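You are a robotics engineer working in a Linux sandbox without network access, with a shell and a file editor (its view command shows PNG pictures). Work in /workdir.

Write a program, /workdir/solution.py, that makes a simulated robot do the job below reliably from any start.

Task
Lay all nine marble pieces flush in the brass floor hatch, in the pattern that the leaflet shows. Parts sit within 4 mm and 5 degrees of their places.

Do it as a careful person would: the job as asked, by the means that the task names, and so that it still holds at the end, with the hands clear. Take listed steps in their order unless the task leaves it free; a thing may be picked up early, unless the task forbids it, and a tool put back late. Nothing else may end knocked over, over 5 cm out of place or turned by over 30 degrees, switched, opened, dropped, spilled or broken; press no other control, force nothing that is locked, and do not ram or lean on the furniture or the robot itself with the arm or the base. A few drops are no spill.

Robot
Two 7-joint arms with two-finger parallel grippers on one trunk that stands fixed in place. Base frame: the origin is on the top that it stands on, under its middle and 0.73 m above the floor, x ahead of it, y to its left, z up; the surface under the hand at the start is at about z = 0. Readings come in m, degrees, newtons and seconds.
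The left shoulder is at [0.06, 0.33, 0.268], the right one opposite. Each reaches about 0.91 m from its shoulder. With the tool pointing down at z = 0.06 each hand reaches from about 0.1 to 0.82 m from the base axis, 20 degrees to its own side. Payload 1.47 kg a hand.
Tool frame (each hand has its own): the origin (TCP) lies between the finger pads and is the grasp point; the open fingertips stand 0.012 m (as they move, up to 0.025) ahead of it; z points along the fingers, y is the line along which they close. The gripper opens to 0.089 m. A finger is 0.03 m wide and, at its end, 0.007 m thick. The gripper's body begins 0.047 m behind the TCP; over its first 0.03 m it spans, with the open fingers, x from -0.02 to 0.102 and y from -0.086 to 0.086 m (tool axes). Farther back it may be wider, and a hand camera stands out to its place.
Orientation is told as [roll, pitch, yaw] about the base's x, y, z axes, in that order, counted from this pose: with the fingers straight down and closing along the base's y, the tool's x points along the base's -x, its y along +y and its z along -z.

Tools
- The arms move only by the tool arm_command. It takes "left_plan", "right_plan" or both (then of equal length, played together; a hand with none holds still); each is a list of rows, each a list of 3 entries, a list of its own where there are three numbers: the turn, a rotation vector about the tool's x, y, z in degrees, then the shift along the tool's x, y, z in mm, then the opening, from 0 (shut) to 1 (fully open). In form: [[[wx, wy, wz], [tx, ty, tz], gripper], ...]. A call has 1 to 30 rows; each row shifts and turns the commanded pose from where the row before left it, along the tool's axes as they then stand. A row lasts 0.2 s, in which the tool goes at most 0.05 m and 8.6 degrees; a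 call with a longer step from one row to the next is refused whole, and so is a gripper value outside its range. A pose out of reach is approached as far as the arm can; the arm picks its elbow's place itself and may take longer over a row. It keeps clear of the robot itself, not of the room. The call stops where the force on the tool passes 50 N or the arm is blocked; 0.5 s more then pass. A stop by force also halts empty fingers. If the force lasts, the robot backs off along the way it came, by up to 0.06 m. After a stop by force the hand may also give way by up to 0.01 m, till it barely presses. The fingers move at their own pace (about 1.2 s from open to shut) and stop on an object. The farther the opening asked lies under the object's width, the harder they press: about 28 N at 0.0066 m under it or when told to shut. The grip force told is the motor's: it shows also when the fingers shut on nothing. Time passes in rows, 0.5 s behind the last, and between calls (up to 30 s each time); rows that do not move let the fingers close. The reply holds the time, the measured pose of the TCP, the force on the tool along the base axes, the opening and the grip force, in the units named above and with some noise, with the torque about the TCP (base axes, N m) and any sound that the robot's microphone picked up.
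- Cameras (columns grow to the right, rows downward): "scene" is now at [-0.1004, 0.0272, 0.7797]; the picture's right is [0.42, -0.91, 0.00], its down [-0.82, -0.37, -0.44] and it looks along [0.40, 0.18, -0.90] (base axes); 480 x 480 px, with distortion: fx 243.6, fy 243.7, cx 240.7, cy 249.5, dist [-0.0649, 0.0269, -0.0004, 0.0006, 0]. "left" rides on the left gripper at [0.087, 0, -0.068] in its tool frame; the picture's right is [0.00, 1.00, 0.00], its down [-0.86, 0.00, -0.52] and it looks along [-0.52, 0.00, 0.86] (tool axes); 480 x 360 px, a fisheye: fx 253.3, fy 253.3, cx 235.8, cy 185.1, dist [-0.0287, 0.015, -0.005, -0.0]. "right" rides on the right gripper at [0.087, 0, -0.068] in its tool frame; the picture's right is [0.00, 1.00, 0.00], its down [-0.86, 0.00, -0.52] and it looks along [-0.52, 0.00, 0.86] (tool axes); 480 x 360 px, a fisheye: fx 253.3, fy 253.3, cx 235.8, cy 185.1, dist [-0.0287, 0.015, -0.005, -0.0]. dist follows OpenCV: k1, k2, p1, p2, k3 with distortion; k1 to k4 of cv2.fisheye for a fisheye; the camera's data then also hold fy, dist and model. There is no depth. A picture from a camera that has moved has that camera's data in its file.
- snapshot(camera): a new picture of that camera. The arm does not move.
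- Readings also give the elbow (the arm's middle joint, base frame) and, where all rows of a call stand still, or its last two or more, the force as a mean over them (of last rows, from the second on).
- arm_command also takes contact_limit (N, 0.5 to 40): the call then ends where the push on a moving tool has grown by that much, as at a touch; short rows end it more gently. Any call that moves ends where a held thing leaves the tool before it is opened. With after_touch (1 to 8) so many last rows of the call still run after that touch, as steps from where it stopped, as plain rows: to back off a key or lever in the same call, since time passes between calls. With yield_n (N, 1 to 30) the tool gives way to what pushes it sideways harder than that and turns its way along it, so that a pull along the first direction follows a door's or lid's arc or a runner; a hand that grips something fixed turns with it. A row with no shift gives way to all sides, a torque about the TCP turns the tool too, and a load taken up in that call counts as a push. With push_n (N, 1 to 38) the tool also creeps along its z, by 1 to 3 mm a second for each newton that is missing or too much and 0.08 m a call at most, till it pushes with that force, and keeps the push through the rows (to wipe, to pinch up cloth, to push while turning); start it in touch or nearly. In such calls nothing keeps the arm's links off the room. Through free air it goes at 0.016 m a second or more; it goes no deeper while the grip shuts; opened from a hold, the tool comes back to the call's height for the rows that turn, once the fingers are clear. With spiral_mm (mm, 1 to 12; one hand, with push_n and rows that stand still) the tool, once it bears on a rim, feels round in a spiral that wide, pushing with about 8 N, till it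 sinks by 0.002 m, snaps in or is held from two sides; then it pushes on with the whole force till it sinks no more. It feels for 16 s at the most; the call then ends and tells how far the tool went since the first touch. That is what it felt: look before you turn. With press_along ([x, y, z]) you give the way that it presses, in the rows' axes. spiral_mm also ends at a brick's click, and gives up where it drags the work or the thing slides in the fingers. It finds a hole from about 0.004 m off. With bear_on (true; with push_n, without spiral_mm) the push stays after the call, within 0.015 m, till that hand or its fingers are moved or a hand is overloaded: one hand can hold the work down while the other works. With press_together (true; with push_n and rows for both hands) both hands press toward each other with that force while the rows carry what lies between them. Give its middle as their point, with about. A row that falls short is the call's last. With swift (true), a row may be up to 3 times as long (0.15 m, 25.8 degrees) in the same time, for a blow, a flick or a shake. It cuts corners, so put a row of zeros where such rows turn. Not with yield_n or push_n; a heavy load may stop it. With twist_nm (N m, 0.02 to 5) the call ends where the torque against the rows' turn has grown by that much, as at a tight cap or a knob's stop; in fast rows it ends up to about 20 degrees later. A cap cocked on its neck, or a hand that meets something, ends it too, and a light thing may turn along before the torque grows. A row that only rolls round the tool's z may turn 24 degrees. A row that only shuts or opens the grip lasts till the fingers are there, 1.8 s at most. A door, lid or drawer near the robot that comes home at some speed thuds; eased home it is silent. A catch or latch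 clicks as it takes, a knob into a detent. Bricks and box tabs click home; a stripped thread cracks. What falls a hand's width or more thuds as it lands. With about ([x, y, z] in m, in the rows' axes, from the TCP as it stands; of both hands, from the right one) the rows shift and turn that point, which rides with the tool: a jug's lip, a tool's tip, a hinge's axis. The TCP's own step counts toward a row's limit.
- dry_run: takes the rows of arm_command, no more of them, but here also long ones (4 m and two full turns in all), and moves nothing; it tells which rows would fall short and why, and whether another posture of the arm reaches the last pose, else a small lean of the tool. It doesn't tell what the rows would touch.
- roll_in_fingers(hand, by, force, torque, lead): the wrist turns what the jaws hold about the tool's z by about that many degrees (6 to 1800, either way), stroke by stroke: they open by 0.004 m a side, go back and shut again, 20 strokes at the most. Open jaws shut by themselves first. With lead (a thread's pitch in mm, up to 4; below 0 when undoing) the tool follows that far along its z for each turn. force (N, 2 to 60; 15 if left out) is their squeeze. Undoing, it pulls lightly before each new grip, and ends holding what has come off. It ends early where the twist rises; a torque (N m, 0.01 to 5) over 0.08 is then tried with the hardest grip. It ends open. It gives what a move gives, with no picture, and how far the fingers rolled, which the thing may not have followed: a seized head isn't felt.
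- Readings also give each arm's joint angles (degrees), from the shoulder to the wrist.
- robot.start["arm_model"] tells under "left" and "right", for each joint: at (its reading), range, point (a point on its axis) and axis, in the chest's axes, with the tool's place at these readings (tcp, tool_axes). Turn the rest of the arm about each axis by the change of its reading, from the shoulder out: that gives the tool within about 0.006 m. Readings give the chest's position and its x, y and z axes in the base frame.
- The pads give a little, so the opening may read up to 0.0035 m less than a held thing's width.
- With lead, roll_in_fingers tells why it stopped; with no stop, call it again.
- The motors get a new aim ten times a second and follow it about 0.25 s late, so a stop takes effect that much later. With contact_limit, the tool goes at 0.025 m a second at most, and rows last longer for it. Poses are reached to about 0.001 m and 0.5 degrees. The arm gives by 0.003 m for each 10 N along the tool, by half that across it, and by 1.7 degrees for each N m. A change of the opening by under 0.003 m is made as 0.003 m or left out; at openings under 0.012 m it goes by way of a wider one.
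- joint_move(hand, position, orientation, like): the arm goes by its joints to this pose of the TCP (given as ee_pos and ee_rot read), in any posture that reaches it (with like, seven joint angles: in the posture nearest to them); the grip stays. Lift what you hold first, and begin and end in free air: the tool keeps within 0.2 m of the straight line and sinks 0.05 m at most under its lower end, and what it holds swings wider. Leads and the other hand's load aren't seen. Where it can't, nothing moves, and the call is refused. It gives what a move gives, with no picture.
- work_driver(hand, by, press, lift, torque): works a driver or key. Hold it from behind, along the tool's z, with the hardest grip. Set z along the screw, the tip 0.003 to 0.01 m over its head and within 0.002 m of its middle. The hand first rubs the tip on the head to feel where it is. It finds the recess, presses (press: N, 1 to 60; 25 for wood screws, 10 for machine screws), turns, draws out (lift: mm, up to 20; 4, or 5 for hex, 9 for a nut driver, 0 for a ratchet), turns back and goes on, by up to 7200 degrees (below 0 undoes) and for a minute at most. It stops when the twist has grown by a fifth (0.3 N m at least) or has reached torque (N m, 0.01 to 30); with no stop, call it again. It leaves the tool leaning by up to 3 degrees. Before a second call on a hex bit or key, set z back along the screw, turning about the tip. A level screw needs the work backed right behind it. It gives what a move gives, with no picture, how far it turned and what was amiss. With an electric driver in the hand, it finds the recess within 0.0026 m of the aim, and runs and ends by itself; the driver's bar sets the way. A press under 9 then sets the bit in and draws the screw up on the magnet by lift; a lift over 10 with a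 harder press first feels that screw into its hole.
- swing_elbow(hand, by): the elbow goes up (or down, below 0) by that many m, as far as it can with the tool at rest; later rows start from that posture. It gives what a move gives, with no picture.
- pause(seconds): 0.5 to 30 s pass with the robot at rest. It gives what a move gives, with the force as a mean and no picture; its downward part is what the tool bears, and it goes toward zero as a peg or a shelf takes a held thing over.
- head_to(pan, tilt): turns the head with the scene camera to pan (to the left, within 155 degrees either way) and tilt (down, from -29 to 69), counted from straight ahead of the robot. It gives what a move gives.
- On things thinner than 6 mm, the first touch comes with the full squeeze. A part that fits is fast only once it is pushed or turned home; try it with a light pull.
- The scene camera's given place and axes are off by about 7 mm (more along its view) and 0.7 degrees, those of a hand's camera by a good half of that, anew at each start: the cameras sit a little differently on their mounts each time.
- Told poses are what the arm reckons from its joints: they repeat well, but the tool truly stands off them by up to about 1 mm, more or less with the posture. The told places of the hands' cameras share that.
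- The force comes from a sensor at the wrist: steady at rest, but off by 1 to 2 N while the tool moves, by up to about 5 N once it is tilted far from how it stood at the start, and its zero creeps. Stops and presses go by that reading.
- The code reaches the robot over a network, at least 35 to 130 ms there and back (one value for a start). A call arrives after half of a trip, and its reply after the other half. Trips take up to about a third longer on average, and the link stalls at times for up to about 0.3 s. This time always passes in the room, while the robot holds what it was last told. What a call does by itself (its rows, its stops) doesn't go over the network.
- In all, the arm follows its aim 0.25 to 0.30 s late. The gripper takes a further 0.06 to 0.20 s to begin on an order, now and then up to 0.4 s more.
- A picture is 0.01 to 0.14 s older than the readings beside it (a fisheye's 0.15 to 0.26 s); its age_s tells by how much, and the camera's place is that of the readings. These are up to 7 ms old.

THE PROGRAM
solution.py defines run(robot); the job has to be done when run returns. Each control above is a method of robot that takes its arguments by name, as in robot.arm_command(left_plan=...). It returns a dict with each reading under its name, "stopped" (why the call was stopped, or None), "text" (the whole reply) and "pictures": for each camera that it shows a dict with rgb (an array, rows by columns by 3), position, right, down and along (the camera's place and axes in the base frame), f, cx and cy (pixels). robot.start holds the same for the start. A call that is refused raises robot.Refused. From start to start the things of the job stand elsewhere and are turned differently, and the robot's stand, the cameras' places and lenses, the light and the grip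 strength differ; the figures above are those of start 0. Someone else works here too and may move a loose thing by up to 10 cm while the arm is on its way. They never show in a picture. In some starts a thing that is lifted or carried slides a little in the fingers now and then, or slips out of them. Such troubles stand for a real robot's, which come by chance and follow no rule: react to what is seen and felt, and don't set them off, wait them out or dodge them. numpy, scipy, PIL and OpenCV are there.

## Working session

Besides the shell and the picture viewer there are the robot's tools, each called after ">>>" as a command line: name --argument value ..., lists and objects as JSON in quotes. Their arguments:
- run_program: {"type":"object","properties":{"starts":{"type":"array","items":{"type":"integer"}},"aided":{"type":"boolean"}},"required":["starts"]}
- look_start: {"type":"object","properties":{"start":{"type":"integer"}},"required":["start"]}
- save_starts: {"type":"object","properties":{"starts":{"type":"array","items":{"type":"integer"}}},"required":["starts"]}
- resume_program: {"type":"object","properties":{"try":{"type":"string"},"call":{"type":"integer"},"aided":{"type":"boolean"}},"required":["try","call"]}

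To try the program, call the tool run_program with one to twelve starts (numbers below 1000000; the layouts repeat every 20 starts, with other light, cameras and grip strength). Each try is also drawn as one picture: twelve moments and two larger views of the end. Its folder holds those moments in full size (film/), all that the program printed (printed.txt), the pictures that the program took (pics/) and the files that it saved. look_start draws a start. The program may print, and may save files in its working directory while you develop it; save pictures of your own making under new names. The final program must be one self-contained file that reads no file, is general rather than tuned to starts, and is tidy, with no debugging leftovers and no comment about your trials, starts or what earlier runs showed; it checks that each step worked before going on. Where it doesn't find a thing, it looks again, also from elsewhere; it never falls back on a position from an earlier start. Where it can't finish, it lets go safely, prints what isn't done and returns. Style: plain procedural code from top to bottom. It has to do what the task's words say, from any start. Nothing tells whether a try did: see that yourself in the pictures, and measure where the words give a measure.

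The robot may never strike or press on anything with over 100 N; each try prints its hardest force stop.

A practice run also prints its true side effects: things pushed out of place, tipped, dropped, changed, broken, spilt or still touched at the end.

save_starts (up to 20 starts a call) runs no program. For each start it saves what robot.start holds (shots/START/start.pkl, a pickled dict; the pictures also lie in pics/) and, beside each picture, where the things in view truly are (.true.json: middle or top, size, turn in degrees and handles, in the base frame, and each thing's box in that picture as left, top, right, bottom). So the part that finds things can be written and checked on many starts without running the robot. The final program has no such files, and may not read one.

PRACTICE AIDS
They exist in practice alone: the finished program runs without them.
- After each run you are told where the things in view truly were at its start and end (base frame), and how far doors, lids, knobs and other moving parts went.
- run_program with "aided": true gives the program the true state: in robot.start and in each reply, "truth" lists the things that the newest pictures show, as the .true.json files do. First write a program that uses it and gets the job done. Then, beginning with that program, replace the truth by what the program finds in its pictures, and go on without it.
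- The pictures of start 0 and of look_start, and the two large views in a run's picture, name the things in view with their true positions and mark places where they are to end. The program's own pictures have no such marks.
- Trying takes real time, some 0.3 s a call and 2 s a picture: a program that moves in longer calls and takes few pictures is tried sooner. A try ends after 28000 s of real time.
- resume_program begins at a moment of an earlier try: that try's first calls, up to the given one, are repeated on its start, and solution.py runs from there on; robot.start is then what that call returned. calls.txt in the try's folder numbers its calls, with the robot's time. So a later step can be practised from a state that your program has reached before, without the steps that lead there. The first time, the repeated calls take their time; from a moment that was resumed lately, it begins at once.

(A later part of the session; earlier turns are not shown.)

```bash
cd /workdir; python3 -c "
import json,pickle
for s in range(20):
    th={}
    for c in ['scene','left','right']:
        d=json.load(open(f'shots/{s}/pics/000_{c}.true.json'))
    st=pickle.load(open(f'shots/{s}/start.pkl','rb'))
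    print('==',s, st['left_ee_pos'], st['right_ee_pos'], st['head pan, tilt'], st['chest position'], st['pictures']['scene']['position'])
    d=json.load(open(f'shots/{s}/pics/000_scene.true.json'))
    for t in sorted(d['things'],key=lambda t:t['name']):
        print('   ',t['name'],t['centre'],t.get('size'),t.get('yaw'),t.get('tilt'),t.get('foot_top_z'))
"
```

```text
== 0 [0.1763, 0.7135, 0.2488] [0.4513, -0.103, 0.2695] [24.5, 64.0] [-0.0, 0.0, 0.268] [-0.1004  0.0272  0.7797]
    amber border strip [0.185, 0.489, 0.016] [0.149, 0.024, 0.016] -101.0 0 [0.008, 0.024]
    amber border strip [0.24, 0.479, 0.016] [0.149, 0.024, 0.016] 79.0 0 [0.008, 0.024]
    amber border strip [0.295, 0.469, 0.016] [0.149, 0.024, 0.016] -101.0 0 [0.008, 0.024]
    amber border strip [0.367, 0.461, 0.016] [0.149, 0.024, 0.016] -88.0 0 [0.008, 0.024]
    amber diamond [0.243, -0.012, 0.016] [0.026, 0.026, 0.016] 94.0 0 [0.008, 0.024]
    black marble tile [0.343, -0.112, 0.015] [0.049, 0.049, 0.016] 175.0 15 [0.0, 0.029]
    black marble tile [0.148, -0.054, 0.014] [0.049, 0.049, 0.016] 2.0 16 [0.0, 0.029]
    blue parts board [0.255, -0.005, 0.004] [0.2, 0.2, 0.008] -90.0 0 [0.0, 0.008]
    blue parts board [0.268, 0.474, 0.004] [0.19, 0.22, 0.008] -101.0 0 [0.0, 0.008]
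    floor hatch [0.324, 0.23, 0.011] [0.162, 0.162, 0.022] -178.0 0 [0.0, 0.022]
    leaflet [0.553, 0.169, 0.133] [0.42, 0.193, 0.265] -92.0 0 [0.0, 0.265]
    white linen tub [0.25, 0.845, 0.015] [0.22, 0.16, 0.03] -90.0 0 [0.0, 0.03]
    white marble tile [0.172, 0.068, 0.016] [0.049, 0.049, 0.016] -86.0 0 [0.008, 0.024]
    white marble tile [0.357, 0.019, 0.016] [0.049, 0.049, 0.016] -15.0 16 [0.0, 0.032]
    yellow napkin [0.237, 0.842, 0.023] None None None None
== 1 [0.3572, 0.1607, 0.3296] [0.4159, -0.2032, 0.2426] [14.9, 63.9] [-0.0001, -0.0, 0.2681] [-0.0965  0.0169  0.7799]
    amber border strip [0.23, 0.367, 0.016] [0.149, 0.024, 0.016] -90.0 0 [0.008, 0.024]
    amber border strip [0.286, 0.367, 0.016] [0.149, 0.024, 0.016] 90.0 0 [0.008, 0.024]
    amber border strip [0.342, 0.366, 0.016] [0.149, 0.024, 0.016] -90.0 0 [0.008, 0.024]
    amber border strip [0.398, 0.366, 0.016] [0.149, 0.024, 0.016] -90.0 0 [0.008, 0.024]
    amber diamond [0.282, -0.019, 0.016] [0.026, 0.026, 0.016] 169.0 0 [0.008, 0.024]
    black marble tile [0.34, -0.109, 0.016] [0.049, 0.049, 0.016] 135.0 0 [0.008, 0.024]
    black marble tile [0.191, -0.139, 0.013] [0.049, 0.049, 0.016] -99.0 11 [0.0, 0.026]
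    blue parts board [0.31, -0.044, 0.004] [0.2, 0.2, 0.008] -91.0 0 [0.0, 0.008]
    blue parts board [0.314, 0.366, 0.004] [0.19, 0.22, 0.008] -90.0 0 [0.0, 0.008]
    floor hatch [0.302, 0.162, 0.011] [0.162, 0.162, 0.022] 176.0 0 [0.0, 0.022]
    leaflet [0.568, 0.114, 0.133] [0.42, 0.193, 0.265] -87.0 0 [0.0, 0.265]
    white marble tile [0.222, 0.013, 0.016] [0.049, 0.049, 0.016] 115.0 0 [0.008, 0.024]
    white marble tile [0.389, -0.013, 0.016] [0.049, 0.049, 0.016] -71.0 0 [0.008, 0.024]
== 2 [0.4654, 0.2623, 0.241] [0.4144, -0.2064, 0.266] [12.6, 67.0] [0.0, -0.0, 0.268] [-0.1002  0.0134  0.7764]
    amber border strip [0.231, 0.38, 0.016] [0.149, 0.024, 0.016] -90.0 0 [0.008, 0.024]
    amber border strip [0.286, 0.411, 0.016] [0.149, 0.024, 0.016] 91.0 0 [0.008, 0.024]
    amber border strip [0.343, 0.38, 0.016] [0.149, 0.024, 0.016] -90.0 0 [0.008, 0.024]
    amber border strip [0.399, 0.38, 0.016] [0.149, 0.024, 0.016] -90.0 0 [0.008, 0.024]
    amber diamond [0.305, -0.055, 0.016] [0.026, 0.026, 0.016] -90.0 0 [0.008, 0.024]
    black marble tile [0.283, -0.135, 0.016] [0.049, 0.049, 0.016] 161.0 0 [0.008, 0.024]
    black marble tile [0.125, -0.147, 0.008] [0.049, 0.049, 0.016] -74.0 0 [0.0, 0.016]
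    blue parts board [0.315, 0.38, 0.004] [0.19, 0.22, 0.008] -90.0 0 [0.0, 0.008]
    blue parts board [0.305, -0.055, 0.004] [0.2, 0.2, 0.008] -90.0 0 [0.0, 0.008]
    floor hatch [0.333, 0.165, 0.011] [0.162, 0.162, 0.022] -99.0 0 [0.0, 0.022]
    leaflet [0.573, 0.221, 0.133] [0.42, 0.193, 0.265] -84.0 0 [0.0, 0.265]
    white marble tile [0.271, 0.025, 0.016] [0.049, 0.049, 0.016] 104.0 0 [0.008, 0.024]
    white marble tile [0.381, -0.012, 0.016] [0.049, 0.049, 0.016] 150.0 0 [0.008, 0.024]
== 3 [0.4083, 0.2177, 0.2732] [0.4425, -0.1341, 0.2858] [18.4, 68.8] [-0.0001, -0.0, 0.2679] [-0.1041  0.0186  0.7746]
    amber border strip [0.224, 0.418, 0.016] [0.149, 0.024, 0.016] -76.0 0 [0.008, 0.024]
    amber border strip [0.287, 0.38, 0.016] [0.149, 0.024, 0.016] 90.0 0 [0.008, 0.024]
    amber border strip [0.343, 0.38, 0.016] [0.149, 0.024, 0.016] -90.0 0 [0.008, 0.024]
    amber border strip [0.399, 0.38, 0.016] [0.149, 0.024, 0.016] -90.0 0 [0.008, 0.024]
    amber diamond [0.305, -0.055, 0.016] [0.026, 0.026, 0.016] -90.0 0 [0.008, 0.024]
    black marble tile [0.346, -0.155, 0.016] [0.049, 0.049, 0.016] 17.0 0 [0.008, 0.024]
    black marble tile [0.134, -0.136, 0.008] [0.049, 0.049, 0.016] 49.0 0 [0.0, 0.016]
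    blue parts board [0.305, -0.055, 0.004] [0.2, 0.2, 0.008] -90.0 0 [0.0, 0.008]
    blue parts board [0.315, 0.38, 0.004] [0.19, 0.22, 0.008] -90.0 0 [0.0, 0.008]
    floor hatch [0.339, 0.179, 0.011] [0.162, 0.162, 0.022] -86.0 0 [0.0, 0.022]
    leaflet [0.579, 0.173, 0.133] [0.42, 0.193, 0.265] -85.0 0 [0.0, 0.265]
    white marble tile [0.283, 0.041, 0.016] [0.049, 0.049, 0.016] -142.0 0 [0.008, 0.024]
    white marble tile [0.414, -0.005, 0.014] [0.049, 0.049, 0.016] 93.0 15 [-0.001, 0.028]
== 4 [0.3797, 0.2637, 0.3056] [0.3822, -0.0853, 0.331] [19.2, 63.5] [-0.0, 0.0, 0.2679] [-0.0975  0.0218  0.7803]
    amber border strip [0.22, 0.458, 0.016] [0.149, 0.024, 0.016] -96.0 0 [0.008, 0.024]
    amber border strip [0.276, 0.452, 0.016] [0.149, 0.024, 0.016] 84.0 0 [0.008, 0.024]
    amber border strip [0.404, 0.519, 0.016] [0.149, 0.024, 0.016] 20.0 0 [0.008, 0.024]
    amber border strip [0.428, 0.378, 0.008] [0.149, 0.024, 0.016] 76.0 0 [0.0, 0.016]
    amber diamond [0.311, -0.008, 0.016] [0.026, 0.026, 0.016] -96.0 0 [0.008, 0.024]
    black marble tile [0.348, -0.095, 0.016] [0.049, 0.049, 0.016] -179.0 0 [0.008, 0.024]
    black marble tile [0.222, -0.116, 0.013] [0.049, 0.049, 0.016] 150.0 10 [0.0, 0.027]
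    blue parts board [0.311, -0.008, 0.004] [0.2, 0.2, 0.008] -96.0 0 [0.0, 0.008]
    blue parts board [0.303, 0.449, 0.004] [0.19, 0.22, 0.008] -96.0 0 [0.0, 0.008]
    floor hatch [0.3, 0.215, 0.011] [0.162, 0.162, 0.022] -90.0 0 [0.0, 0.022]
    leaflet [0.603, 0.173, 0.133] [0.42, 0.193, 0.265] -93.0 0 [0.0, 0.265]
    white marble tile [0.238, 0.022, 0.016] [0.049, 0.049, 0.016] 26.0 0 [0.008, 0.024]
    white marble tile [0.377, -0.008, 0.016] [0.049, 0.049, 0.016] -36.0 0 [0.008, 0.024]
== 5 [0.3832, 0.0796, 0.3285] [0.4373, -0.2865, 0.2502] [12.4, 62.5] [-0.0002, 0.0001, 0.268] [-0.0941  0.0145  0.7815]
    amber border strip [0.243, 0.346, 0.016] [0.149, 0.024, 0.016] -77.0 0 [0.008, 0.024]
    amber border strip [0.296, 0.38, 0.016] [0.149, 0.024, 0.016] -75.0 0 [0.008, 0.024]
    amber border strip [0.352, 0.372, 0.016] [0.149, 0.024, 0.016] -77.0 0 [0.008, 0.024]
    amber border strip [0.432, 0.414, 0.015] [0.149, 0.024, 0.016] -91.0 18 [-0.002, 0.032]
    amber diamond [0.305, -0.105, 0.016] [0.026, 0.026, 0.016] -90.0 0 [0.008, 0.024]
    black marble tile [0.393, -0.195, 0.016] [0.049, 0.049, 0.016] 41.0 0 [0.008, 0.024]
    black marble tile [0.193, -0.191, 0.014] [0.049, 0.049, 0.016] 123.0 11 [0.0, 0.028]
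    blue parts board [0.305, -0.105, 0.004] [0.2, 0.2, 0.008] -90.0 0 [0.0, 0.008]
    blue parts board [0.325, 0.366, 0.004] [0.19, 0.22, 0.008] -77.0 0 [0.0, 0.008]
    floor hatch [0.31, 0.108, 0.011] [0.162, 0.162, 0.022] -96.0 0 [0.0, 0.022]
    leaflet [0.588, 0.083, 0.133] [0.42, 0.193, 0.265] -95.0 0 [0.0, 0.265]
    white marble tile [0.225, -0.054, 0.016] [0.049, 0.049, 0.016] -36.0 0 [0.008, 0.024]
    white marble tile [0.338, -0.031, 0.016] [0.049, 0.049, 0.016] -62.0 0 [0.008, 0.024]
== 6 [0.3627, 0.1481, 0.3135] [0.3683, -0.1322, 0.329] [19.7, 62.0] [-0.0002, -0.0001, 0.268] [-0.0958  0.023   0.7821]
    amber border strip [0.23, 0.423, 0.016] [0.149, 0.024, 0.016] -92.0 0 [0.008, 0.024]
    amber border strip [0.285, 0.421, 0.016] [0.149, 0.024, 0.016] 88.0 0 [0.008, 0.024]
    amber border strip [0.341, 0.418, 0.016] [0.149, 0.024, 0.016] -92.0 0 [0.008, 0.024]
    amber border strip [0.411, 0.38, 0.016] [0.149, 0.024, 0.016] -118.0 0 [0.008, 0.024]
    amber diamond [0.305, -0.038, 0.016] [0.026, 0.026, 0.016] -85.0 0 [0.008, 0.024]
    black marble tile [0.415, -0.1, 0.015] [0.049, 0.049, 0.016] 71.0 14 [0.0, 0.031]
    black marble tile [0.221, -0.155, 0.015] [0.049, 0.049, 0.016] 128.0 12 [0.0, 0.029]
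    blue parts board [0.305, -0.038, 0.004] [0.2, 0.2, 0.008] -85.0 0 [0.0, 0.008]
    blue parts board [0.313, 0.42, 0.004] [0.19, 0.22, 0.008] -92.0 0 [0.0, 0.008]
    floor hatch [0.358, 0.168, 0.011] [0.162, 0.162, 0.022] -90.0 0 [0.0, 0.022]
    leaflet [0.597, 0.128, 0.133] [0.42, 0.193, 0.265] -89.0 0 [0.0, 0.265]
    white marble tile [0.24, 0.016, 0.016] [0.049, 0.049, 0.016] 5.0 0 [0.008, 0.024]
    white marble tile [0.376, -0.011, 0.016] [0.049, 0.049, 0.016] 14.0 0 [0.008, 0.024]
== 7 [0.3404, 0.193, 0.346] [0.4253, -0.1817, 0.2677] [17.9, 63.5] [0.0002, 0.0001, 0.2681] [-0.097   0.0204  0.7803]
    amber border strip [0.23, 0.366, 0.016] [0.149, 0.024, 0.016] -90.0 0 [0.008, 0.024]
    amber border strip [0.286, 0.367, 0.016] [0.149, 0.024, 0.016] 90.0 0 [0.008, 0.024]
    amber border strip [0.335, 0.468, 0.015] [0.149, 0.024, 0.016] 88.0 6 [0.0, 0.031]
    amber border strip [0.398, 0.367, 0.016] [0.149, 0.024, 0.016] -90.0 0 [0.008, 0.024]
    amber diamond [0.306, -0.053, 0.016] [0.026, 0.026, 0.016] -91.0 0 [0.008, 0.024]
    black marble tile [0.393, -0.11, 0.016] [0.049, 0.049, 0.016] 141.0 0 [0.008, 0.024]
    black marble tile [0.189, -0.114, 0.013] [0.049, 0.049, 0.016] -178.0 11 [0.0, 0.026]
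    blue parts board [0.306, -0.053, 0.004] [0.2, 0.2, 0.008] -91.0 0 [0.0, 0.008]
    blue parts board [0.314, 0.367, 0.004] [0.19, 0.22, 0.008] -90.0 0 [0.0, 0.008]
    floor hatch [0.3, 0.165, 0.011] [0.162, 0.162, 0.022] -90.0 0 [0.0, 0.022]
    leaflet [0.569, 0.115, 0.133] [0.42, 0.193, 0.265] -86.0 0 [0.0, 0.265]
    white marble tile [0.27, 0.031, 0.016] [0.049, 0.049, 0.016] 177.0 0 [0.008, 0.024]
    white marble tile [0.367, 0.027, 0.016] [0.049, 0.049, 0.016] 134.0 0 [0.008, 0.024]
== 8 [0.4218, 0.1906, 0.2934] [0.4199, -0.262, 0.2855] [12.0, 58.2] [-0.0001, 0.0, 0.2678] [-0.0886  0.0152  0.7868]
    amber border strip [0.181, 0.33, 0.016] [0.149, 0.024, 0.016] -90.0 0 [0.008, 0.024]
    amber border strip [0.237, 0.33, 0.016] [0.149, 0.024, 0.016] 90.0 0 [0.008, 0.024]
    amber border strip [0.293, 0.33, 0.016] [0.149, 0.024, 0.016] -90.0 0 [0.008, 0.024]
    amber border strip [0.349, 0.33, 0.016] [0.149, 0.024, 0.016] -90.0 0 [0.008, 0.024]
    amber diamond [0.255, -0.105, 0.016] [0.026, 0.026, 0.016] -90.0 0 [0.008, 0.024]
    black marble tile [0.348, -0.146, 0.016] [0.049, 0.049, 0.016] -142.0 0 [0.008, 0.024]
    black marble tile [0.166, -0.152, 0.016] [0.049, 0.049, 0.016] -63.0 0 [0.008, 0.024]
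    blue parts board [0.265, 0.33, 0.004] [0.19, 0.22, 0.008] -90.0 0 [0.0, 0.008]
    blue parts board [0.255, -0.105, 0.004] [0.2, 0.2, 0.008] -90.0 0 [0.0, 0.008]
    floor hatch [0.269, 0.119, 0.011] [0.162, 0.162, 0.022] 176.0 0 [0.0, 0.022]
    leaflet [0.522, 0.165, 0.133] [0.42, 0.193, 0.265] -90.0 0 [0.0, 0.265]
    white marble tile [0.209, -0.023, 0.016] [0.049, 0.049, 0.016] 125.0 0 [0.008, 0.024]
    white marble tile [0.361, -0.019, 0.015] [0.049, 0.049, 0.016] -113.0 13 [0.0, 0.03]
== 9 [0.3791, 0.0968, 0.3107] [0.5038, -0.3157, 0.2395] [13.7, 63.0] [-0.0001, -0.0001, 0.268] [-0.0951  0.0158  0.7809]
    amber border strip [0.214, 0.336, 0.016] [0.149, 0.024, 0.016] 93.0 0 [0.008, 0.024]
    amber border strip [0.287, 0.33, 0.016] [0.149, 0.024, 0.016] 90.0 0 [0.008, 0.024]
    amber border strip [0.343, 0.33, 0.016] [0.149, 0.024, 0.016] -90.0 0 [0.008, 0.024]
    amber border strip [0.399, 0.33, 0.016] [0.149, 0.024, 0.016] -90.0 0 [0.008, 0.024]
    amber diamond [0.289, -0.047, 0.016] [0.026, 0.026, 0.016] -73.0 0 [0.008, 0.024]
    black marble tile [0.384, -0.149, 0.016] [0.049, 0.049, 0.016] 29.0 0 [0.008, 0.024]
    black marble tile [0.157, -0.168, 0.008] [0.049, 0.049, 0.016] 170.0 0 [0.0, 0.016]
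    blue parts board [0.305, -0.105, 0.004] [0.2, 0.2, 0.008] -90.0 0 [0.0, 0.008]
    blue parts board [0.315, 0.33, 0.004] [0.19, 0.22, 0.008] -90.0 0 [0.0, 0.008]
    floor hatch [0.316, 0.126, 0.011] [0.162, 0.162, 0.022] -86.0 0 [0.0, 0.022]
    leaflet [0.552, 0.052, 0.133] [0.42, 0.193, 0.265] -91.0 0 [0.0, 0.265]
    white marble tile [0.211, -0.054, 0.016] [0.049, 0.049, 0.016] -19.0 0 [0.008, 0.024]
    white marble tile [0.357, -0.025, 0.016] [0.049, 0.049, 0.016] 17.0 0 [0.008, 0.024]
== 10 [0.4248, 0.1841, 0.2715] [0.441, -0.1393, 0.261] [16.1, 68.8] [0.0, -0.0001, 0.268] [-0.1035  0.0163  0.7746]
    amber border strip [0.222, 0.428, 0.016] [0.149, 0.024, 0.016] 69.0 0 [0.008, 0.024]
    amber border strip [0.281, 0.393, 0.016] [0.149, 0.024, 0.016] 87.0 0 [0.008, 0.024]
    amber border strip [0.361, 0.386, 0.016] [0.149, 0.024, 0.016] -97.0 0 [0.008, 0.024]
    amber border strip [0.417, 0.473, 0.016] [0.149, 0.024, 0.016] 88.0 0 [0.008, 0.024]
    amber diamond [0.305, -0.055, 0.016] [0.026, 0.026, 0.016] -90.0 0 [0.008, 0.024]
    black marble tile [0.405, -0.114, 0.016] [0.049, 0.049, 0.016] 105.0 0 [0.008, 0.024]
    black marble tile [0.108, -0.171, 0.008] [0.049, 0.049, 0.016] 126.0 0 [0.0, 0.016]
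    blue parts board [0.305, -0.055, 0.004] [0.2, 0.2, 0.008] -90.0 0 [0.0, 0.008]
    blue parts board [0.309, 0.391, 0.004] [0.19, 0.22, 0.008] -93.0 0 [0.0, 0.008]
    floor hatch [0.359, 0.173, 0.011] [0.162, 0.162, 0.022] 90.0 0 [0.0, 0.022]
    leaflet [0.578, 0.232, 0.133] [0.42, 0.193, 0.265] -86.0 0 [0.0, 0.265]
    white marble tile [0.291, 0.028, 0.016] [0.049, 0.049, 0.016] -150.0 0 [0.008, 0.024]
    white marble tile [0.394, 0.002, 0.016] [0.049, 0.049, 0.016] 71.0 0 [0.008, 0.024]
== 11 [0.3704, 0.1272, 0.3273] [0.4403, -0.142, 0.259] [12.3, 63.9] [-0.0001, 0.0, 0.2681] [-0.0958  0.0139  0.7799]
    amber border strip [0.208, 0.345, 0.016] [0.149, 0.024, 0.016] -101.0 0 [0.008, 0.024]
    amber border strip [0.287, 0.38, 0.016] [0.149, 0.024, 0.016] 90.0 0 [0.008, 0.024]
    amber border strip [0.343, 0.38, 0.016] [0.149, 0.024, 0.016] -90.0 0 [0.008, 0.024]
    amber border strip [0.399, 0.38, 0.016] [0.149, 0.024, 0.016] -90.0 0 [0.008, 0.024]
    amber diamond [0.212, 0.005, 0.016] [0.026, 0.026, 0.016] 80.0 0 [0.008, 0.024]
    black marble tile [0.401, -0.154, 0.016] [0.049, 0.049, 0.016] -1.0 0 [0.008, 0.024]
    black marble tile [0.187, -0.151, 0.012] [0.049, 0.049, 0.016] -177.0 11 [0.0, 0.025]
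    blue parts board [0.304, -0.056, 0.004] [0.2, 0.2, 0.008] -89.0 0 [0.0, 0.008]
    blue parts board [0.315, 0.38, 0.004] [0.19, 0.22, 0.008] -90.0 0 [0.0, 0.008]
    floor hatch [0.311, 0.159, 0.011] [0.162, 0.162, 0.022] 80.0 0 [0.0, 0.022]
    leaflet [0.59, 0.226, 0.133] [0.42, 0.193, 0.265] -86.0 0 [0.0, 0.265]
    white marble tile [0.283, 0.007, 0.016] [0.049, 0.049, 0.016] 122.0 0 [0.008, 0.024]
    white marble tile [0.368, -0.025, 0.016] [0.049, 0.049, 0.016] -85.0 0 [0.008, 0.024]
== 12 [0.4099, 0.215, 0.2555] [0.3623, -0.1481, 0.343] [11.2, 61.2] [0.0001, 0.0001, 0.2679] [-0.0921  0.0135  0.783 ]
    amber border strip [0.235, 0.398, 0.016] [0.149, 0.024, 0.016] -88.0 0 [0.008, 0.024]
    amber border strip [0.291, 0.4, 0.016] [0.149, 0.024, 0.016] 92.0 0 [0.008, 0.024]
    amber border strip [0.347, 0.402, 0.016] [0.149, 0.024, 0.016] -88.0 0 [0.008, 0.024]
    amber border strip [0.431, 0.436, 0.015] [0.149, 0.024, 0.016] 85.0 22 [-0.001, 0.031]
    amber diamond [0.305, -0.055, 0.016] [0.026, 0.026, 0.016] -90.0 0 [0.008, 0.024]
    black marble tile [0.369, -0.15, 0.016] [0.049, 0.049, 0.016] -26.0 0 [0.008, 0.024]
    black marble tile [0.223, -0.142, 0.016] [0.049, 0.049, 0.016] 14.0 0 [0.008, 0.024]
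    blue parts board [0.319, 0.401, 0.004] [0.19, 0.22, 0.008] -88.0 0 [0.0, 0.008]
    blue parts board [0.305, -0.055, 0.004] [0.2, 0.2, 0.008] -90.0 0 [0.0, 0.008]
    floor hatch [0.338, 0.17, 0.011] [0.162, 0.162, 0.022] 168.0 0 [0.0, 0.022]
    leaflet [0.602, 0.169, 0.133] [0.42, 0.193, 0.265] -89.0 0 [0.0, 0.265]
    white marble tile [0.211, 0.001, 0.016] [0.049, 0.049, 0.016] 146.0 0 [0.008, 0.024]
    white marble tile [0.414, -0.009, 0.014] [0.049, 0.049, 0.016] -143.0 11 [0.0, 0.029]
== 13 [0.5738, 0.0644, 0.2609] [0.4063, -0.4451, 0.2803] [3.0, 62.0] [-0.0001, 0.0001, 0.2679] [-0.0919  0.0036  0.7821]
    amber border strip [0.213, 0.26, 0.016] [0.149, 0.024, 0.016] 54.0 0 [0.008, 0.024]
    amber border strip [0.295, 0.292, 0.016] [0.149, 0.024, 0.016] 85.0 0 [0.008, 0.024]
    amber border strip [0.351, 0.287, 0.016] [0.149, 0.024, 0.016] -95.0 0 [0.008, 0.024]
    amber border strip [0.428, 0.333, 0.016] [0.149, 0.024, 0.016] -104.0 0 [0.008, 0.024]
    amber diamond [0.312, -0.163, 0.016] [0.026, 0.026, 0.016] -98.0 0 [0.008, 0.024]
    black marble tile [0.365, -0.266, 0.016] [0.049, 0.049, 0.016] 30.0 0 [0.008, 0.024]
    black marble tile [0.217, -0.304, 0.008] [0.049, 0.049, 0.016] -51.0 0 [0.0, 0.016]
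    blue parts board [0.312, -0.163, 0.004] [0.2, 0.2, 0.008] -98.0 0 [0.0, 0.008]
    blue parts board [0.323, 0.289, 0.004] [0.19, 0.22, 0.008] -95.0 0 [0.0, 0.008]
    floor hatch [0.331, 0.058, 0.011] [0.162, 0.162, 0.022] -92.0 0 [0.0, 0.022]
    leaflet [0.596, 0.067, 0.133] [0.42, 0.193, 0.265] -91.0 0 [0.0, 0.265]
    white marble tile [0.227, -0.117, 0.016] [0.049, 0.049, 0.016] -56.0 0 [0.008, 0.024]
    white marble tile [0.401, -0.099, 0.016] [0.049, 0.049, 0.016] -25.0 0 [0.008, 0.024]
== 14 [0.3758, 0.11, 0.3095] [0.348, -0.1796, 0.3474] [15.1, 64.7] [0.0, -0.0, 0.268] [-0.0976  0.0168  0.779 ]
    amber border strip [0.231, 0.38, 0.016] [0.149, 0.024, 0.016] -90.0 0 [0.008, 0.024]
    amber border strip [0.286, 0.408, 0.016] [0.149, 0.024, 0.016] -91.0 0 [0.008, 0.024]
    amber border strip [0.343, 0.38, 0.016] [0.149, 0.024, 0.016] -90.0 0 [0.008, 0.024]
    amber border strip [0.399, 0.38, 0.016] [0.149, 0.024, 0.016] -90.0 0 [0.008, 0.024]
    amber diamond [0.305, -0.044, 0.016] [0.026, 0.026, 0.016] -97.0 0 [0.008, 0.024]
    black marble tile [0.395, -0.135, 0.016] [0.049, 0.049, 0.016] 86.0 0 [0.008, 0.024]
    black marble tile [0.178, -0.228, 0.008] [0.049, 0.049, 0.016] -2.0 0 [0.0, 0.016]
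    blue parts board [0.305, -0.044, 0.004] [0.2, 0.2, 0.008] -97.0 0 [0.0, 0.008]
    blue parts board [0.315, 0.38, 0.004] [0.19, 0.22, 0.008] -90.0 0 [0.0, 0.008]
    floor hatch [0.343, 0.173, 0.011] [0.162, 0.162, 0.022] -92.0 0 [0.0, 0.022]
    leaflet [0.59, 0.199, 0.133] [0.42, 0.193, 0.265] -83.0 0 [0.0, 0.265]
    white marble tile [0.247, -0.001, 0.016] [0.049, 0.049, 0.016] 106.0 0 [0.008, 0.024]
    white marble tile [0.418, -0.024, 0.014] [0.049, 0.049, 0.016] 88.0 14 [-0.001, 0.028]
== 15 [0.2919, 0.6565, 0.29] [0.3841, -0.0768, 0.3043] [27.4, 62.2] [0.0001, 0.0, 0.2682] [-0.0998  0.0312  0.7818]
    amber border strip [0.2, 0.485, 0.015] [0.149, 0.024, 0.016] 110.0 15 [-0.003, 0.032]
    amber border strip [0.287, 0.43, 0.016] [0.149, 0.024, 0.016] 90.0 0 [0.008, 0.024]
    amber border strip [0.343, 0.43, 0.016] [0.149, 0.024, 0.016] -90.0 0 [0.008, 0.024]
    amber border strip [0.421, 0.377, 0.016] [0.149, 0.024, 0.016] 98.0 0 [0.008, 0.024]
    amber diamond [0.294, -0.007, 0.016] [0.026, 0.026, 0.016] 152.0 0 [0.008, 0.024]
    black marble tile [0.389, -0.054, 0.016] [0.049, 0.049, 0.016] 43.0 0 [0.008, 0.024]
    black marble tile [0.205, -0.094, 0.015] [0.049, 0.049, 0.016] 80.0 17 [-0.001, 0.03]
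    blue parts board [0.304, 0.003, 0.004] [0.2, 0.2, 0.008] -95.0 0 [0.0, 0.008]
    blue parts board [0.315, 0.43, 0.004] [0.19, 0.22, 0.008] -90.0 0 [0.0, 0.008]
    floor hatch [0.3, 0.215, 0.011] [0.162, 0.162, 0.022] -90.0 0 [0.0, 0.022]
    leaflet [0.598, 0.21, 0.133] [0.42, 0.193, 0.265] -85.0 0 [0.0, 0.265]
    white linen tub [0.3, 0.845, 0.015] [0.22, 0.16, 0.03] -90.0 0 [0.0, 0.03]
    white marble tile [0.228, 0.014, 0.016] [0.049, 0.049, 0.016] 63.0 0 [0.008, 0.024]
    white marble tile [0.399, 0.073, 0.016] [0.049, 0.049, 0.016] -148.0 0 [0.008, 0.024]
    yellow napkin [0.287, 0.842, 0.023] None None None None
== 16 [0.4605, 0.0449, 0.2653] [0.3726, -0.331, 0.2971] [5.8, 62.4] [0.0001, 0.0001, 0.268] [-0.0928  0.0068  0.7816]
    amber border strip [0.231, 0.28, 0.016] [0.149, 0.024, 0.016] -90.0 0 [0.008, 0.024]
    amber border strip [0.287, 0.28, 0.016] [0.149, 0.024, 0.016] 90.0 0 [0.008, 0.024]
    amber border strip [0.343, 0.28, 0.016] [0.149, 0.024, 0.016] -90.0 0 [0.008, 0.024]
    amber border strip [0.399, 0.28, 0.016] [0.149, 0.024, 0.016] -90.0 0 [0.008, 0.024]
    amber diamond [0.313, -0.159, 0.016] [0.026, 0.026, 0.016] -84.0 0 [0.008, 0.024]
    black marble tile [0.324, -0.224, 0.016] [0.049, 0.049, 0.016] 48.0 0 [0.008, 0.024]
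    black marble tile [0.232, -0.254, 0.016] [0.049, 0.049, 0.016] -8.0 0 [0.008, 0.024]
    blue parts board [0.313, -0.159, 0.004] [0.2, 0.2, 0.008] -84.0 0 [0.0, 0.008]
    blue parts board [0.315, 0.28, 0.004] [0.19, 0.22, 0.008] -90.0 0 [0.0, 0.008]
    floor hatch [0.347, 0.068, 0.011] [0.162, 0.162, 0.022] 173.0 0 [0.0, 0.022]
    leaflet [0.585, 0.011, 0.133] [0.42, 0.193, 0.265] -90.0 0 [0.0, 0.265]
    white marble tile [0.247, -0.106, 0.016] [0.049, 0.049, 0.016] 6.0 0 [0.008, 0.024]
    white marble tile [0.373, -0.118, 0.016] [0.049, 0.049, 0.016] 56.0 0 [0.008, 0.024]
== 17 [0.3617, 0.1484, 0.3432] [0.3434, -0.189, 0.3406] [12.2, 61.4] [0.0001, 0.0, 0.268] [-0.0926  0.0145  0.7827]
    amber border strip [0.231, 0.411, 0.016] [0.149, 0.024, 0.016] -98.0 0 [0.008, 0.024]
    amber border strip [0.282, 0.358, 0.016] [0.149, 0.024, 0.016] 77.0 0 [0.008, 0.024]
    amber border strip [0.342, 0.396, 0.016] [0.149, 0.024, 0.016] -98.0 0 [0.008, 0.024]
    amber border strip [0.416, 0.367, 0.016] [0.149, 0.024, 0.016] 88.0 0 [0.008, 0.024]
    amber diamond [0.309, -0.048, 0.016] [0.026, 0.026, 0.016] -90.0 0 [0.008, 0.024]
    black marble tile [0.403, -0.106, 0.016] [0.049, 0.049, 0.016] -124.0 0 [0.008, 0.024]
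    black marble tile [0.25, -0.214, 0.008] [0.049, 0.049, 0.016] -131.0 0 [0.0, 0.016]
    blue parts board [0.309, -0.048, 0.004] [0.2, 0.2, 0.008] -90.0 0 [0.0, 0.008]
    blue parts board [0.315, 0.4, 0.004] [0.19, 0.22, 0.008] -98.0 0 [0.0, 0.008]
    floor hatch [0.324, 0.156, 0.011] [0.162, 0.162, 0.022] -92.0 0 [0.0, 0.022]
    leaflet [0.566, 0.129, 0.133] [0.42, 0.193, 0.265] -86.0 0 [0.0, 0.265]
    white marble tile [0.244, -0.014, 0.016] [0.049, 0.049, 0.016] 40.0 0 [0.008, 0.024]
    white marble tile [0.414, 0.001, 0.015] [0.049, 0.049, 0.016] -94.0 17 [0.0, 0.03]
== 18 [0.3791, 0.0974, 0.2978] [0.3599, -0.1559, 0.3414] [5.4, 61.0] [0.0, -0.0001, 0.2681] [-0.0909  0.0065  0.7832]
    amber border strip [0.231, 0.33, 0.016] [0.149, 0.024, 0.016] -90.0 0 [0.008, 0.024]
    amber border strip [0.287, 0.33, 0.016] [0.149, 0.024, 0.016] 90.0 0 [0.008, 0.024]
    amber border strip [0.343, 0.33, 0.016] [0.149, 0.024, 0.016] -90.0 0 [0.008, 0.024]
    amber border strip [0.42, 0.315, 0.016] [0.149, 0.024, 0.016] -68.0 0 [0.008, 0.024]
    amber diamond [0.305, -0.105, 0.016] [0.026, 0.026, 0.016] -90.0 0 [0.008, 0.024]
    black marble tile [0.396, -0.205, 0.016] [0.049, 0.049, 0.016] 37.0 0 [0.008, 0.024]
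    black marble tile [0.243, -0.2, 0.016] [0.049, 0.049, 0.016] 113.0 0 [0.008, 0.024]
    blue parts board [0.305, -0.105, 0.004] [0.2, 0.2, 0.008] -90.0 0 [0.0, 0.008]
    blue parts board [0.315, 0.33, 0.004] [0.19, 0.22, 0.008] -90.0 0 [0.0, 0.008]
    floor hatch [0.309, 0.133, 0.011] [0.162, 0.162, 0.022] -94.0 0 [0.0, 0.022]
    leaflet [0.598, 0.1, 0.133] [0.42, 0.193, 0.265] -89.0 0 [0.0, 0.265]
    white marble tile [0.275, -0.017, 0.016] [0.049, 0.049, 0.016] 41.0 0 [0.008, 0.024]
    white marble tile [0.394, -0.014, 0.016] [0.049, 0.049, 0.016] -99.0 0 [0.008, 0.024]
== 19 [0.3389, 0.196, 0.3421] [0.3516, -0.1727, 0.3463] [15.1, 65.5] [0.0001, -0.0, 0.2681] [-0.0986  0.0165  0.778 ]
    amber border strip [0.198, 0.324, 0.015] [0.149, 0.024, 0.016] 52.0 10 [-0.003, 0.033]
    amber border strip [0.287, 0.38, 0.016] [0.149, 0.024, 0.016] 90.0 0 [0.008, 0.024]
    amber border strip [0.343, 0.38, 0.016] [0.149, 0.024, 0.016] -90.0 0 [0.008, 0.024]
    amber border strip [0.399, 0.38, 0.016] [0.149, 0.024, 0.016] -90.0 0 [0.008, 0.024]
    amber diamond [0.292, 0.019, 0.016] [0.026, 0.026, 0.016] -85.0 0 [0.008, 0.024]
    black marble tile [0.339, -0.141, 0.016] [0.049, 0.049, 0.016] -72.0 0 [0.008, 0.024]
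    black marble tile [0.241, -0.146, 0.016] [0.049, 0.049, 0.016] -113.0 0 [0.008, 0.024]
    blue parts board [0.305, -0.055, 0.004] [0.2, 0.2, 0.008] -90.0 0 [0.0, 0.008]
    blue parts board [0.315, 0.38, 0.004] [0.19, 0.22, 0.008] -90.0 0 [0.0, 0.008]
    floor hatch [0.3, 0.165, 0.011] [0.162, 0.162, 0.022] -90.0 0 [0.0, 0.022]
    leaflet [0.568, 0.193, 0.133] [0.42, 0.193, 0.265] -89.0 0 [0.0, 0.265]
    white marble tile [0.207, 0.029, 0.016] [0.049, 0.049, 0.016] 38.0 0 [0.008, 0.024]
    white marble tile [0.402, 0.006, 0.016] [0.049, 0.049, 0.016] -44.0 0 [0.008, 0.024]
```

```bash
cd /workdir; mkdir -p v; python3 -c "
from PIL import Image
for k in range(0,20,4):
    im=Image.new('RGB',(1920,1200))
    for i in range(4):
        s=k+i
        im.paste(Image.open(f'shots/{s}/pics/000_scene.png'),(480*i,0))
        im.paste(Image.open(f'shots/{s}/pics/000_left.png'),(480*i,480))
        im.paste(Image.open(f'shots/{s}/pics/000_right.png'),(480*i,840))
    im.save(f'v/m{k}.png')
"
```

```text
(no output)
```

View /workdir/v/m0.png

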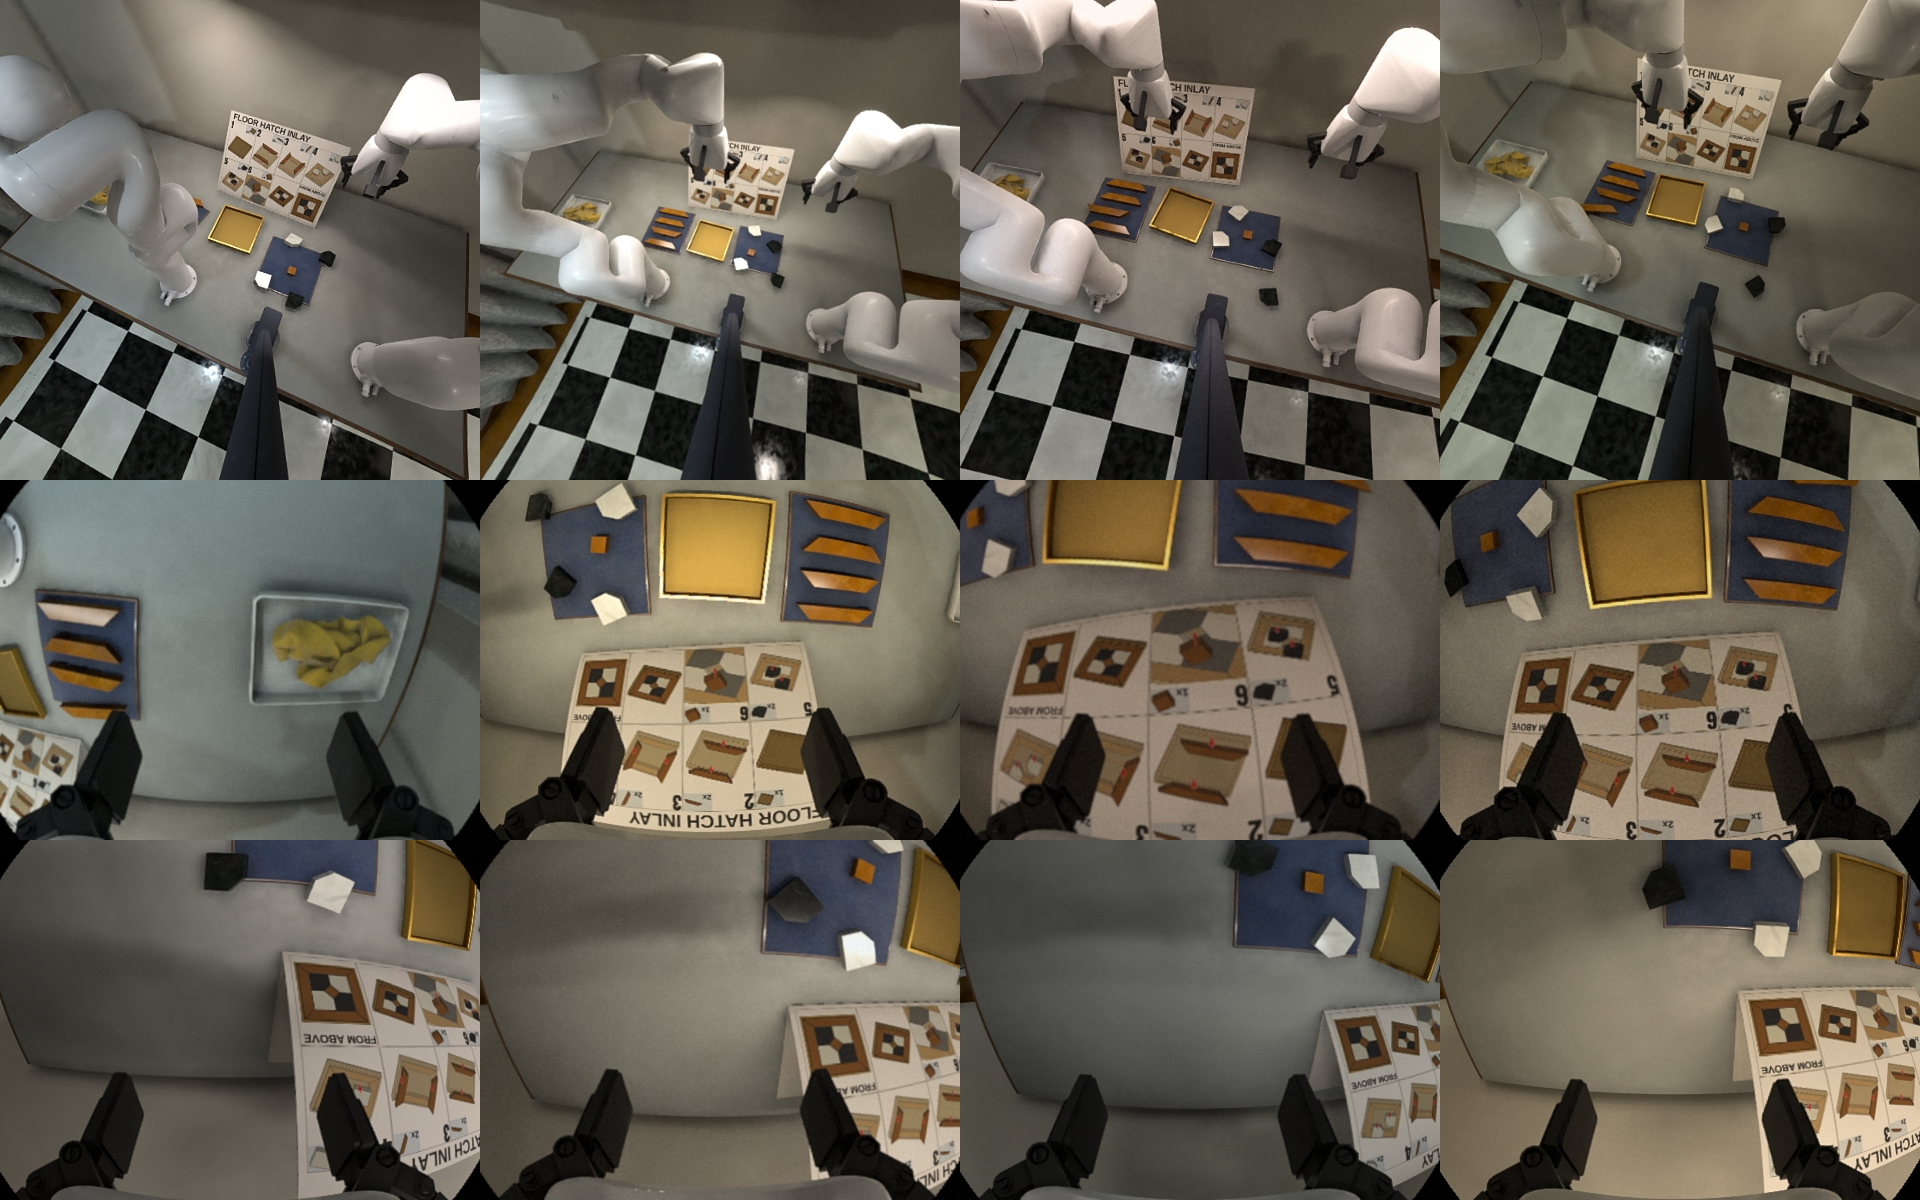

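>>> look_start --start 1

```text
time_s: 0.0
left_ee_pos: [0.3572, 0.1607, 0.3296]
left_ee_rot: [0.1, -0.1, -0.1]
left_wrist_force: [0.1, 0.0, 0.1]
left_wrist_torque: [-0.01, 0.01, 0.0]
left_gripper_width: 0.0888
left_grip_force: 0.1
left_joint angles: [61.7, -30.0, -24.3, 125.3, -12.1, 82.6, -138.2]
left_elbow: [0.0293, 0.433, 0.546]
right_ee_pos: [0.4159, -0.2032, 0.2426]
right_ee_rot: [0.0, 0.0, 0.0]
right_wrist_force: [-0.2, 0.0, 0.0]
right_wrist_torque: [0.01, -0.02, -0.01]
right_gripper_width: 0.0888
right_grip_force: 0.1
right_joint angles: [80.1, -31.5, -51.5, 131.8, -25.6, 71.0, -138.1]
right_elbow: [0.0791, -0.46, 0.535]
chest position: [-0.0001, -0.0, 0.2681]
chest axes: [[1.0, 0.0, 0.0], [0.0, 1.0, 0.0], [0.0, 0.0, 1.0]]
head pan, tilt: [14.9, 63.9]
pictures: runs/002_start1/pics/000_scene.png, runs/002_start1/pics/000_right.png, runs/002_start1/pics/000_left.png
```

```bash
cd /workdir; cat > cam.py <<'E'
import numpy as np, cv2, json, pickle
def project(p, P):
    P=np.asarray(P,float); d=P-np.asarray(p['position'])
    x=d@np.asarray(p['right']); y=d@np.asarray(p['down']); z=d@np.asarray(p['along'])
    k=p['dist']
    if p['model']=='fisheye':
        r=np.hypot(x,y); th=np.arctan2(r,z); t2=th*th
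        s=th*(1+t2*(k[0]+t2*(k[1]+t2*(k[2]+t2*k[3]))))/np.maximum(r,1e-12)
        u,v=x*s,y*s
    else:
        a,b=x/z,y/z; r2=a*a+b*b; g=1+r2*(k[0]+r2*(k[1]+r2*k[4]))
        u=a*g+2*k[2]*a*b+k[3]*(r2+2*a*a); v=b*g+k[2]*(r2+2*b*b)+2*k[3]*a*b
    return np.stack([p['f']*u+p['cx'],p['fy']*v+p['cy']],-1)
def plane_view(p,o,ex,ey,w,h,res):
    i,j=np.meshgrid(np.arange(w),np.arange(h))
    P=np.asarray(o)+(i[...,None]-w/2)*res*np.asarray(ex)+(j[...,None]-h/2)*res*np.asarray(ey)
    uv=project(p,P).astype(np.float32)
    return cv2.remap(p['rgb'],uv[...,0],uv[...,1],cv2.INTER_CUBIC)
def start(s): return pickle.load(open(f'shots/{s}/start.pkl','rb'))
def truth(s): return json.load(open(f'shots/{s}/pics/000_scene.true.json'))['things']
E
python3 -c "
from cam import *
from PIL import Image
ims=[]
for s in range(20):
    st=start(s); L=[t for t in truth(s) if t['name']=='leaflet'][0]
    a=np.radians(L['yaw']); ex=np.array([np.cos(a),np.sin(a),0]); n=np.array([-np.sin(a),np.cos(a),0])
    up=n*0.096+np.array([0,0,0.265]); l=np.linalg.norm(up); up/=l
    o=np.array(L['centre'])-n*0.048
    ims.append((plane_view(st['pictures']['left'],o,ex,-up,900,620,0.0005),plane_view(st['pictures']['right'],o,ex,-up,900,620,0.0005)))
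Image.fromarray(np.vstack([np.hstack([ims[1][0],ims[3][0]]),np.hstack([ims[0][1],ims[2][0]])])).save('v/leaf.png')
Image.fromarray(np.vstack([np.hstack([cv2.resize(ims[r*5+c][1][300:,580:],(320,320)) for c in range(5)]) for r in range(4)])).save('v/leaf2.png')
"
```

```text
(no output)
```

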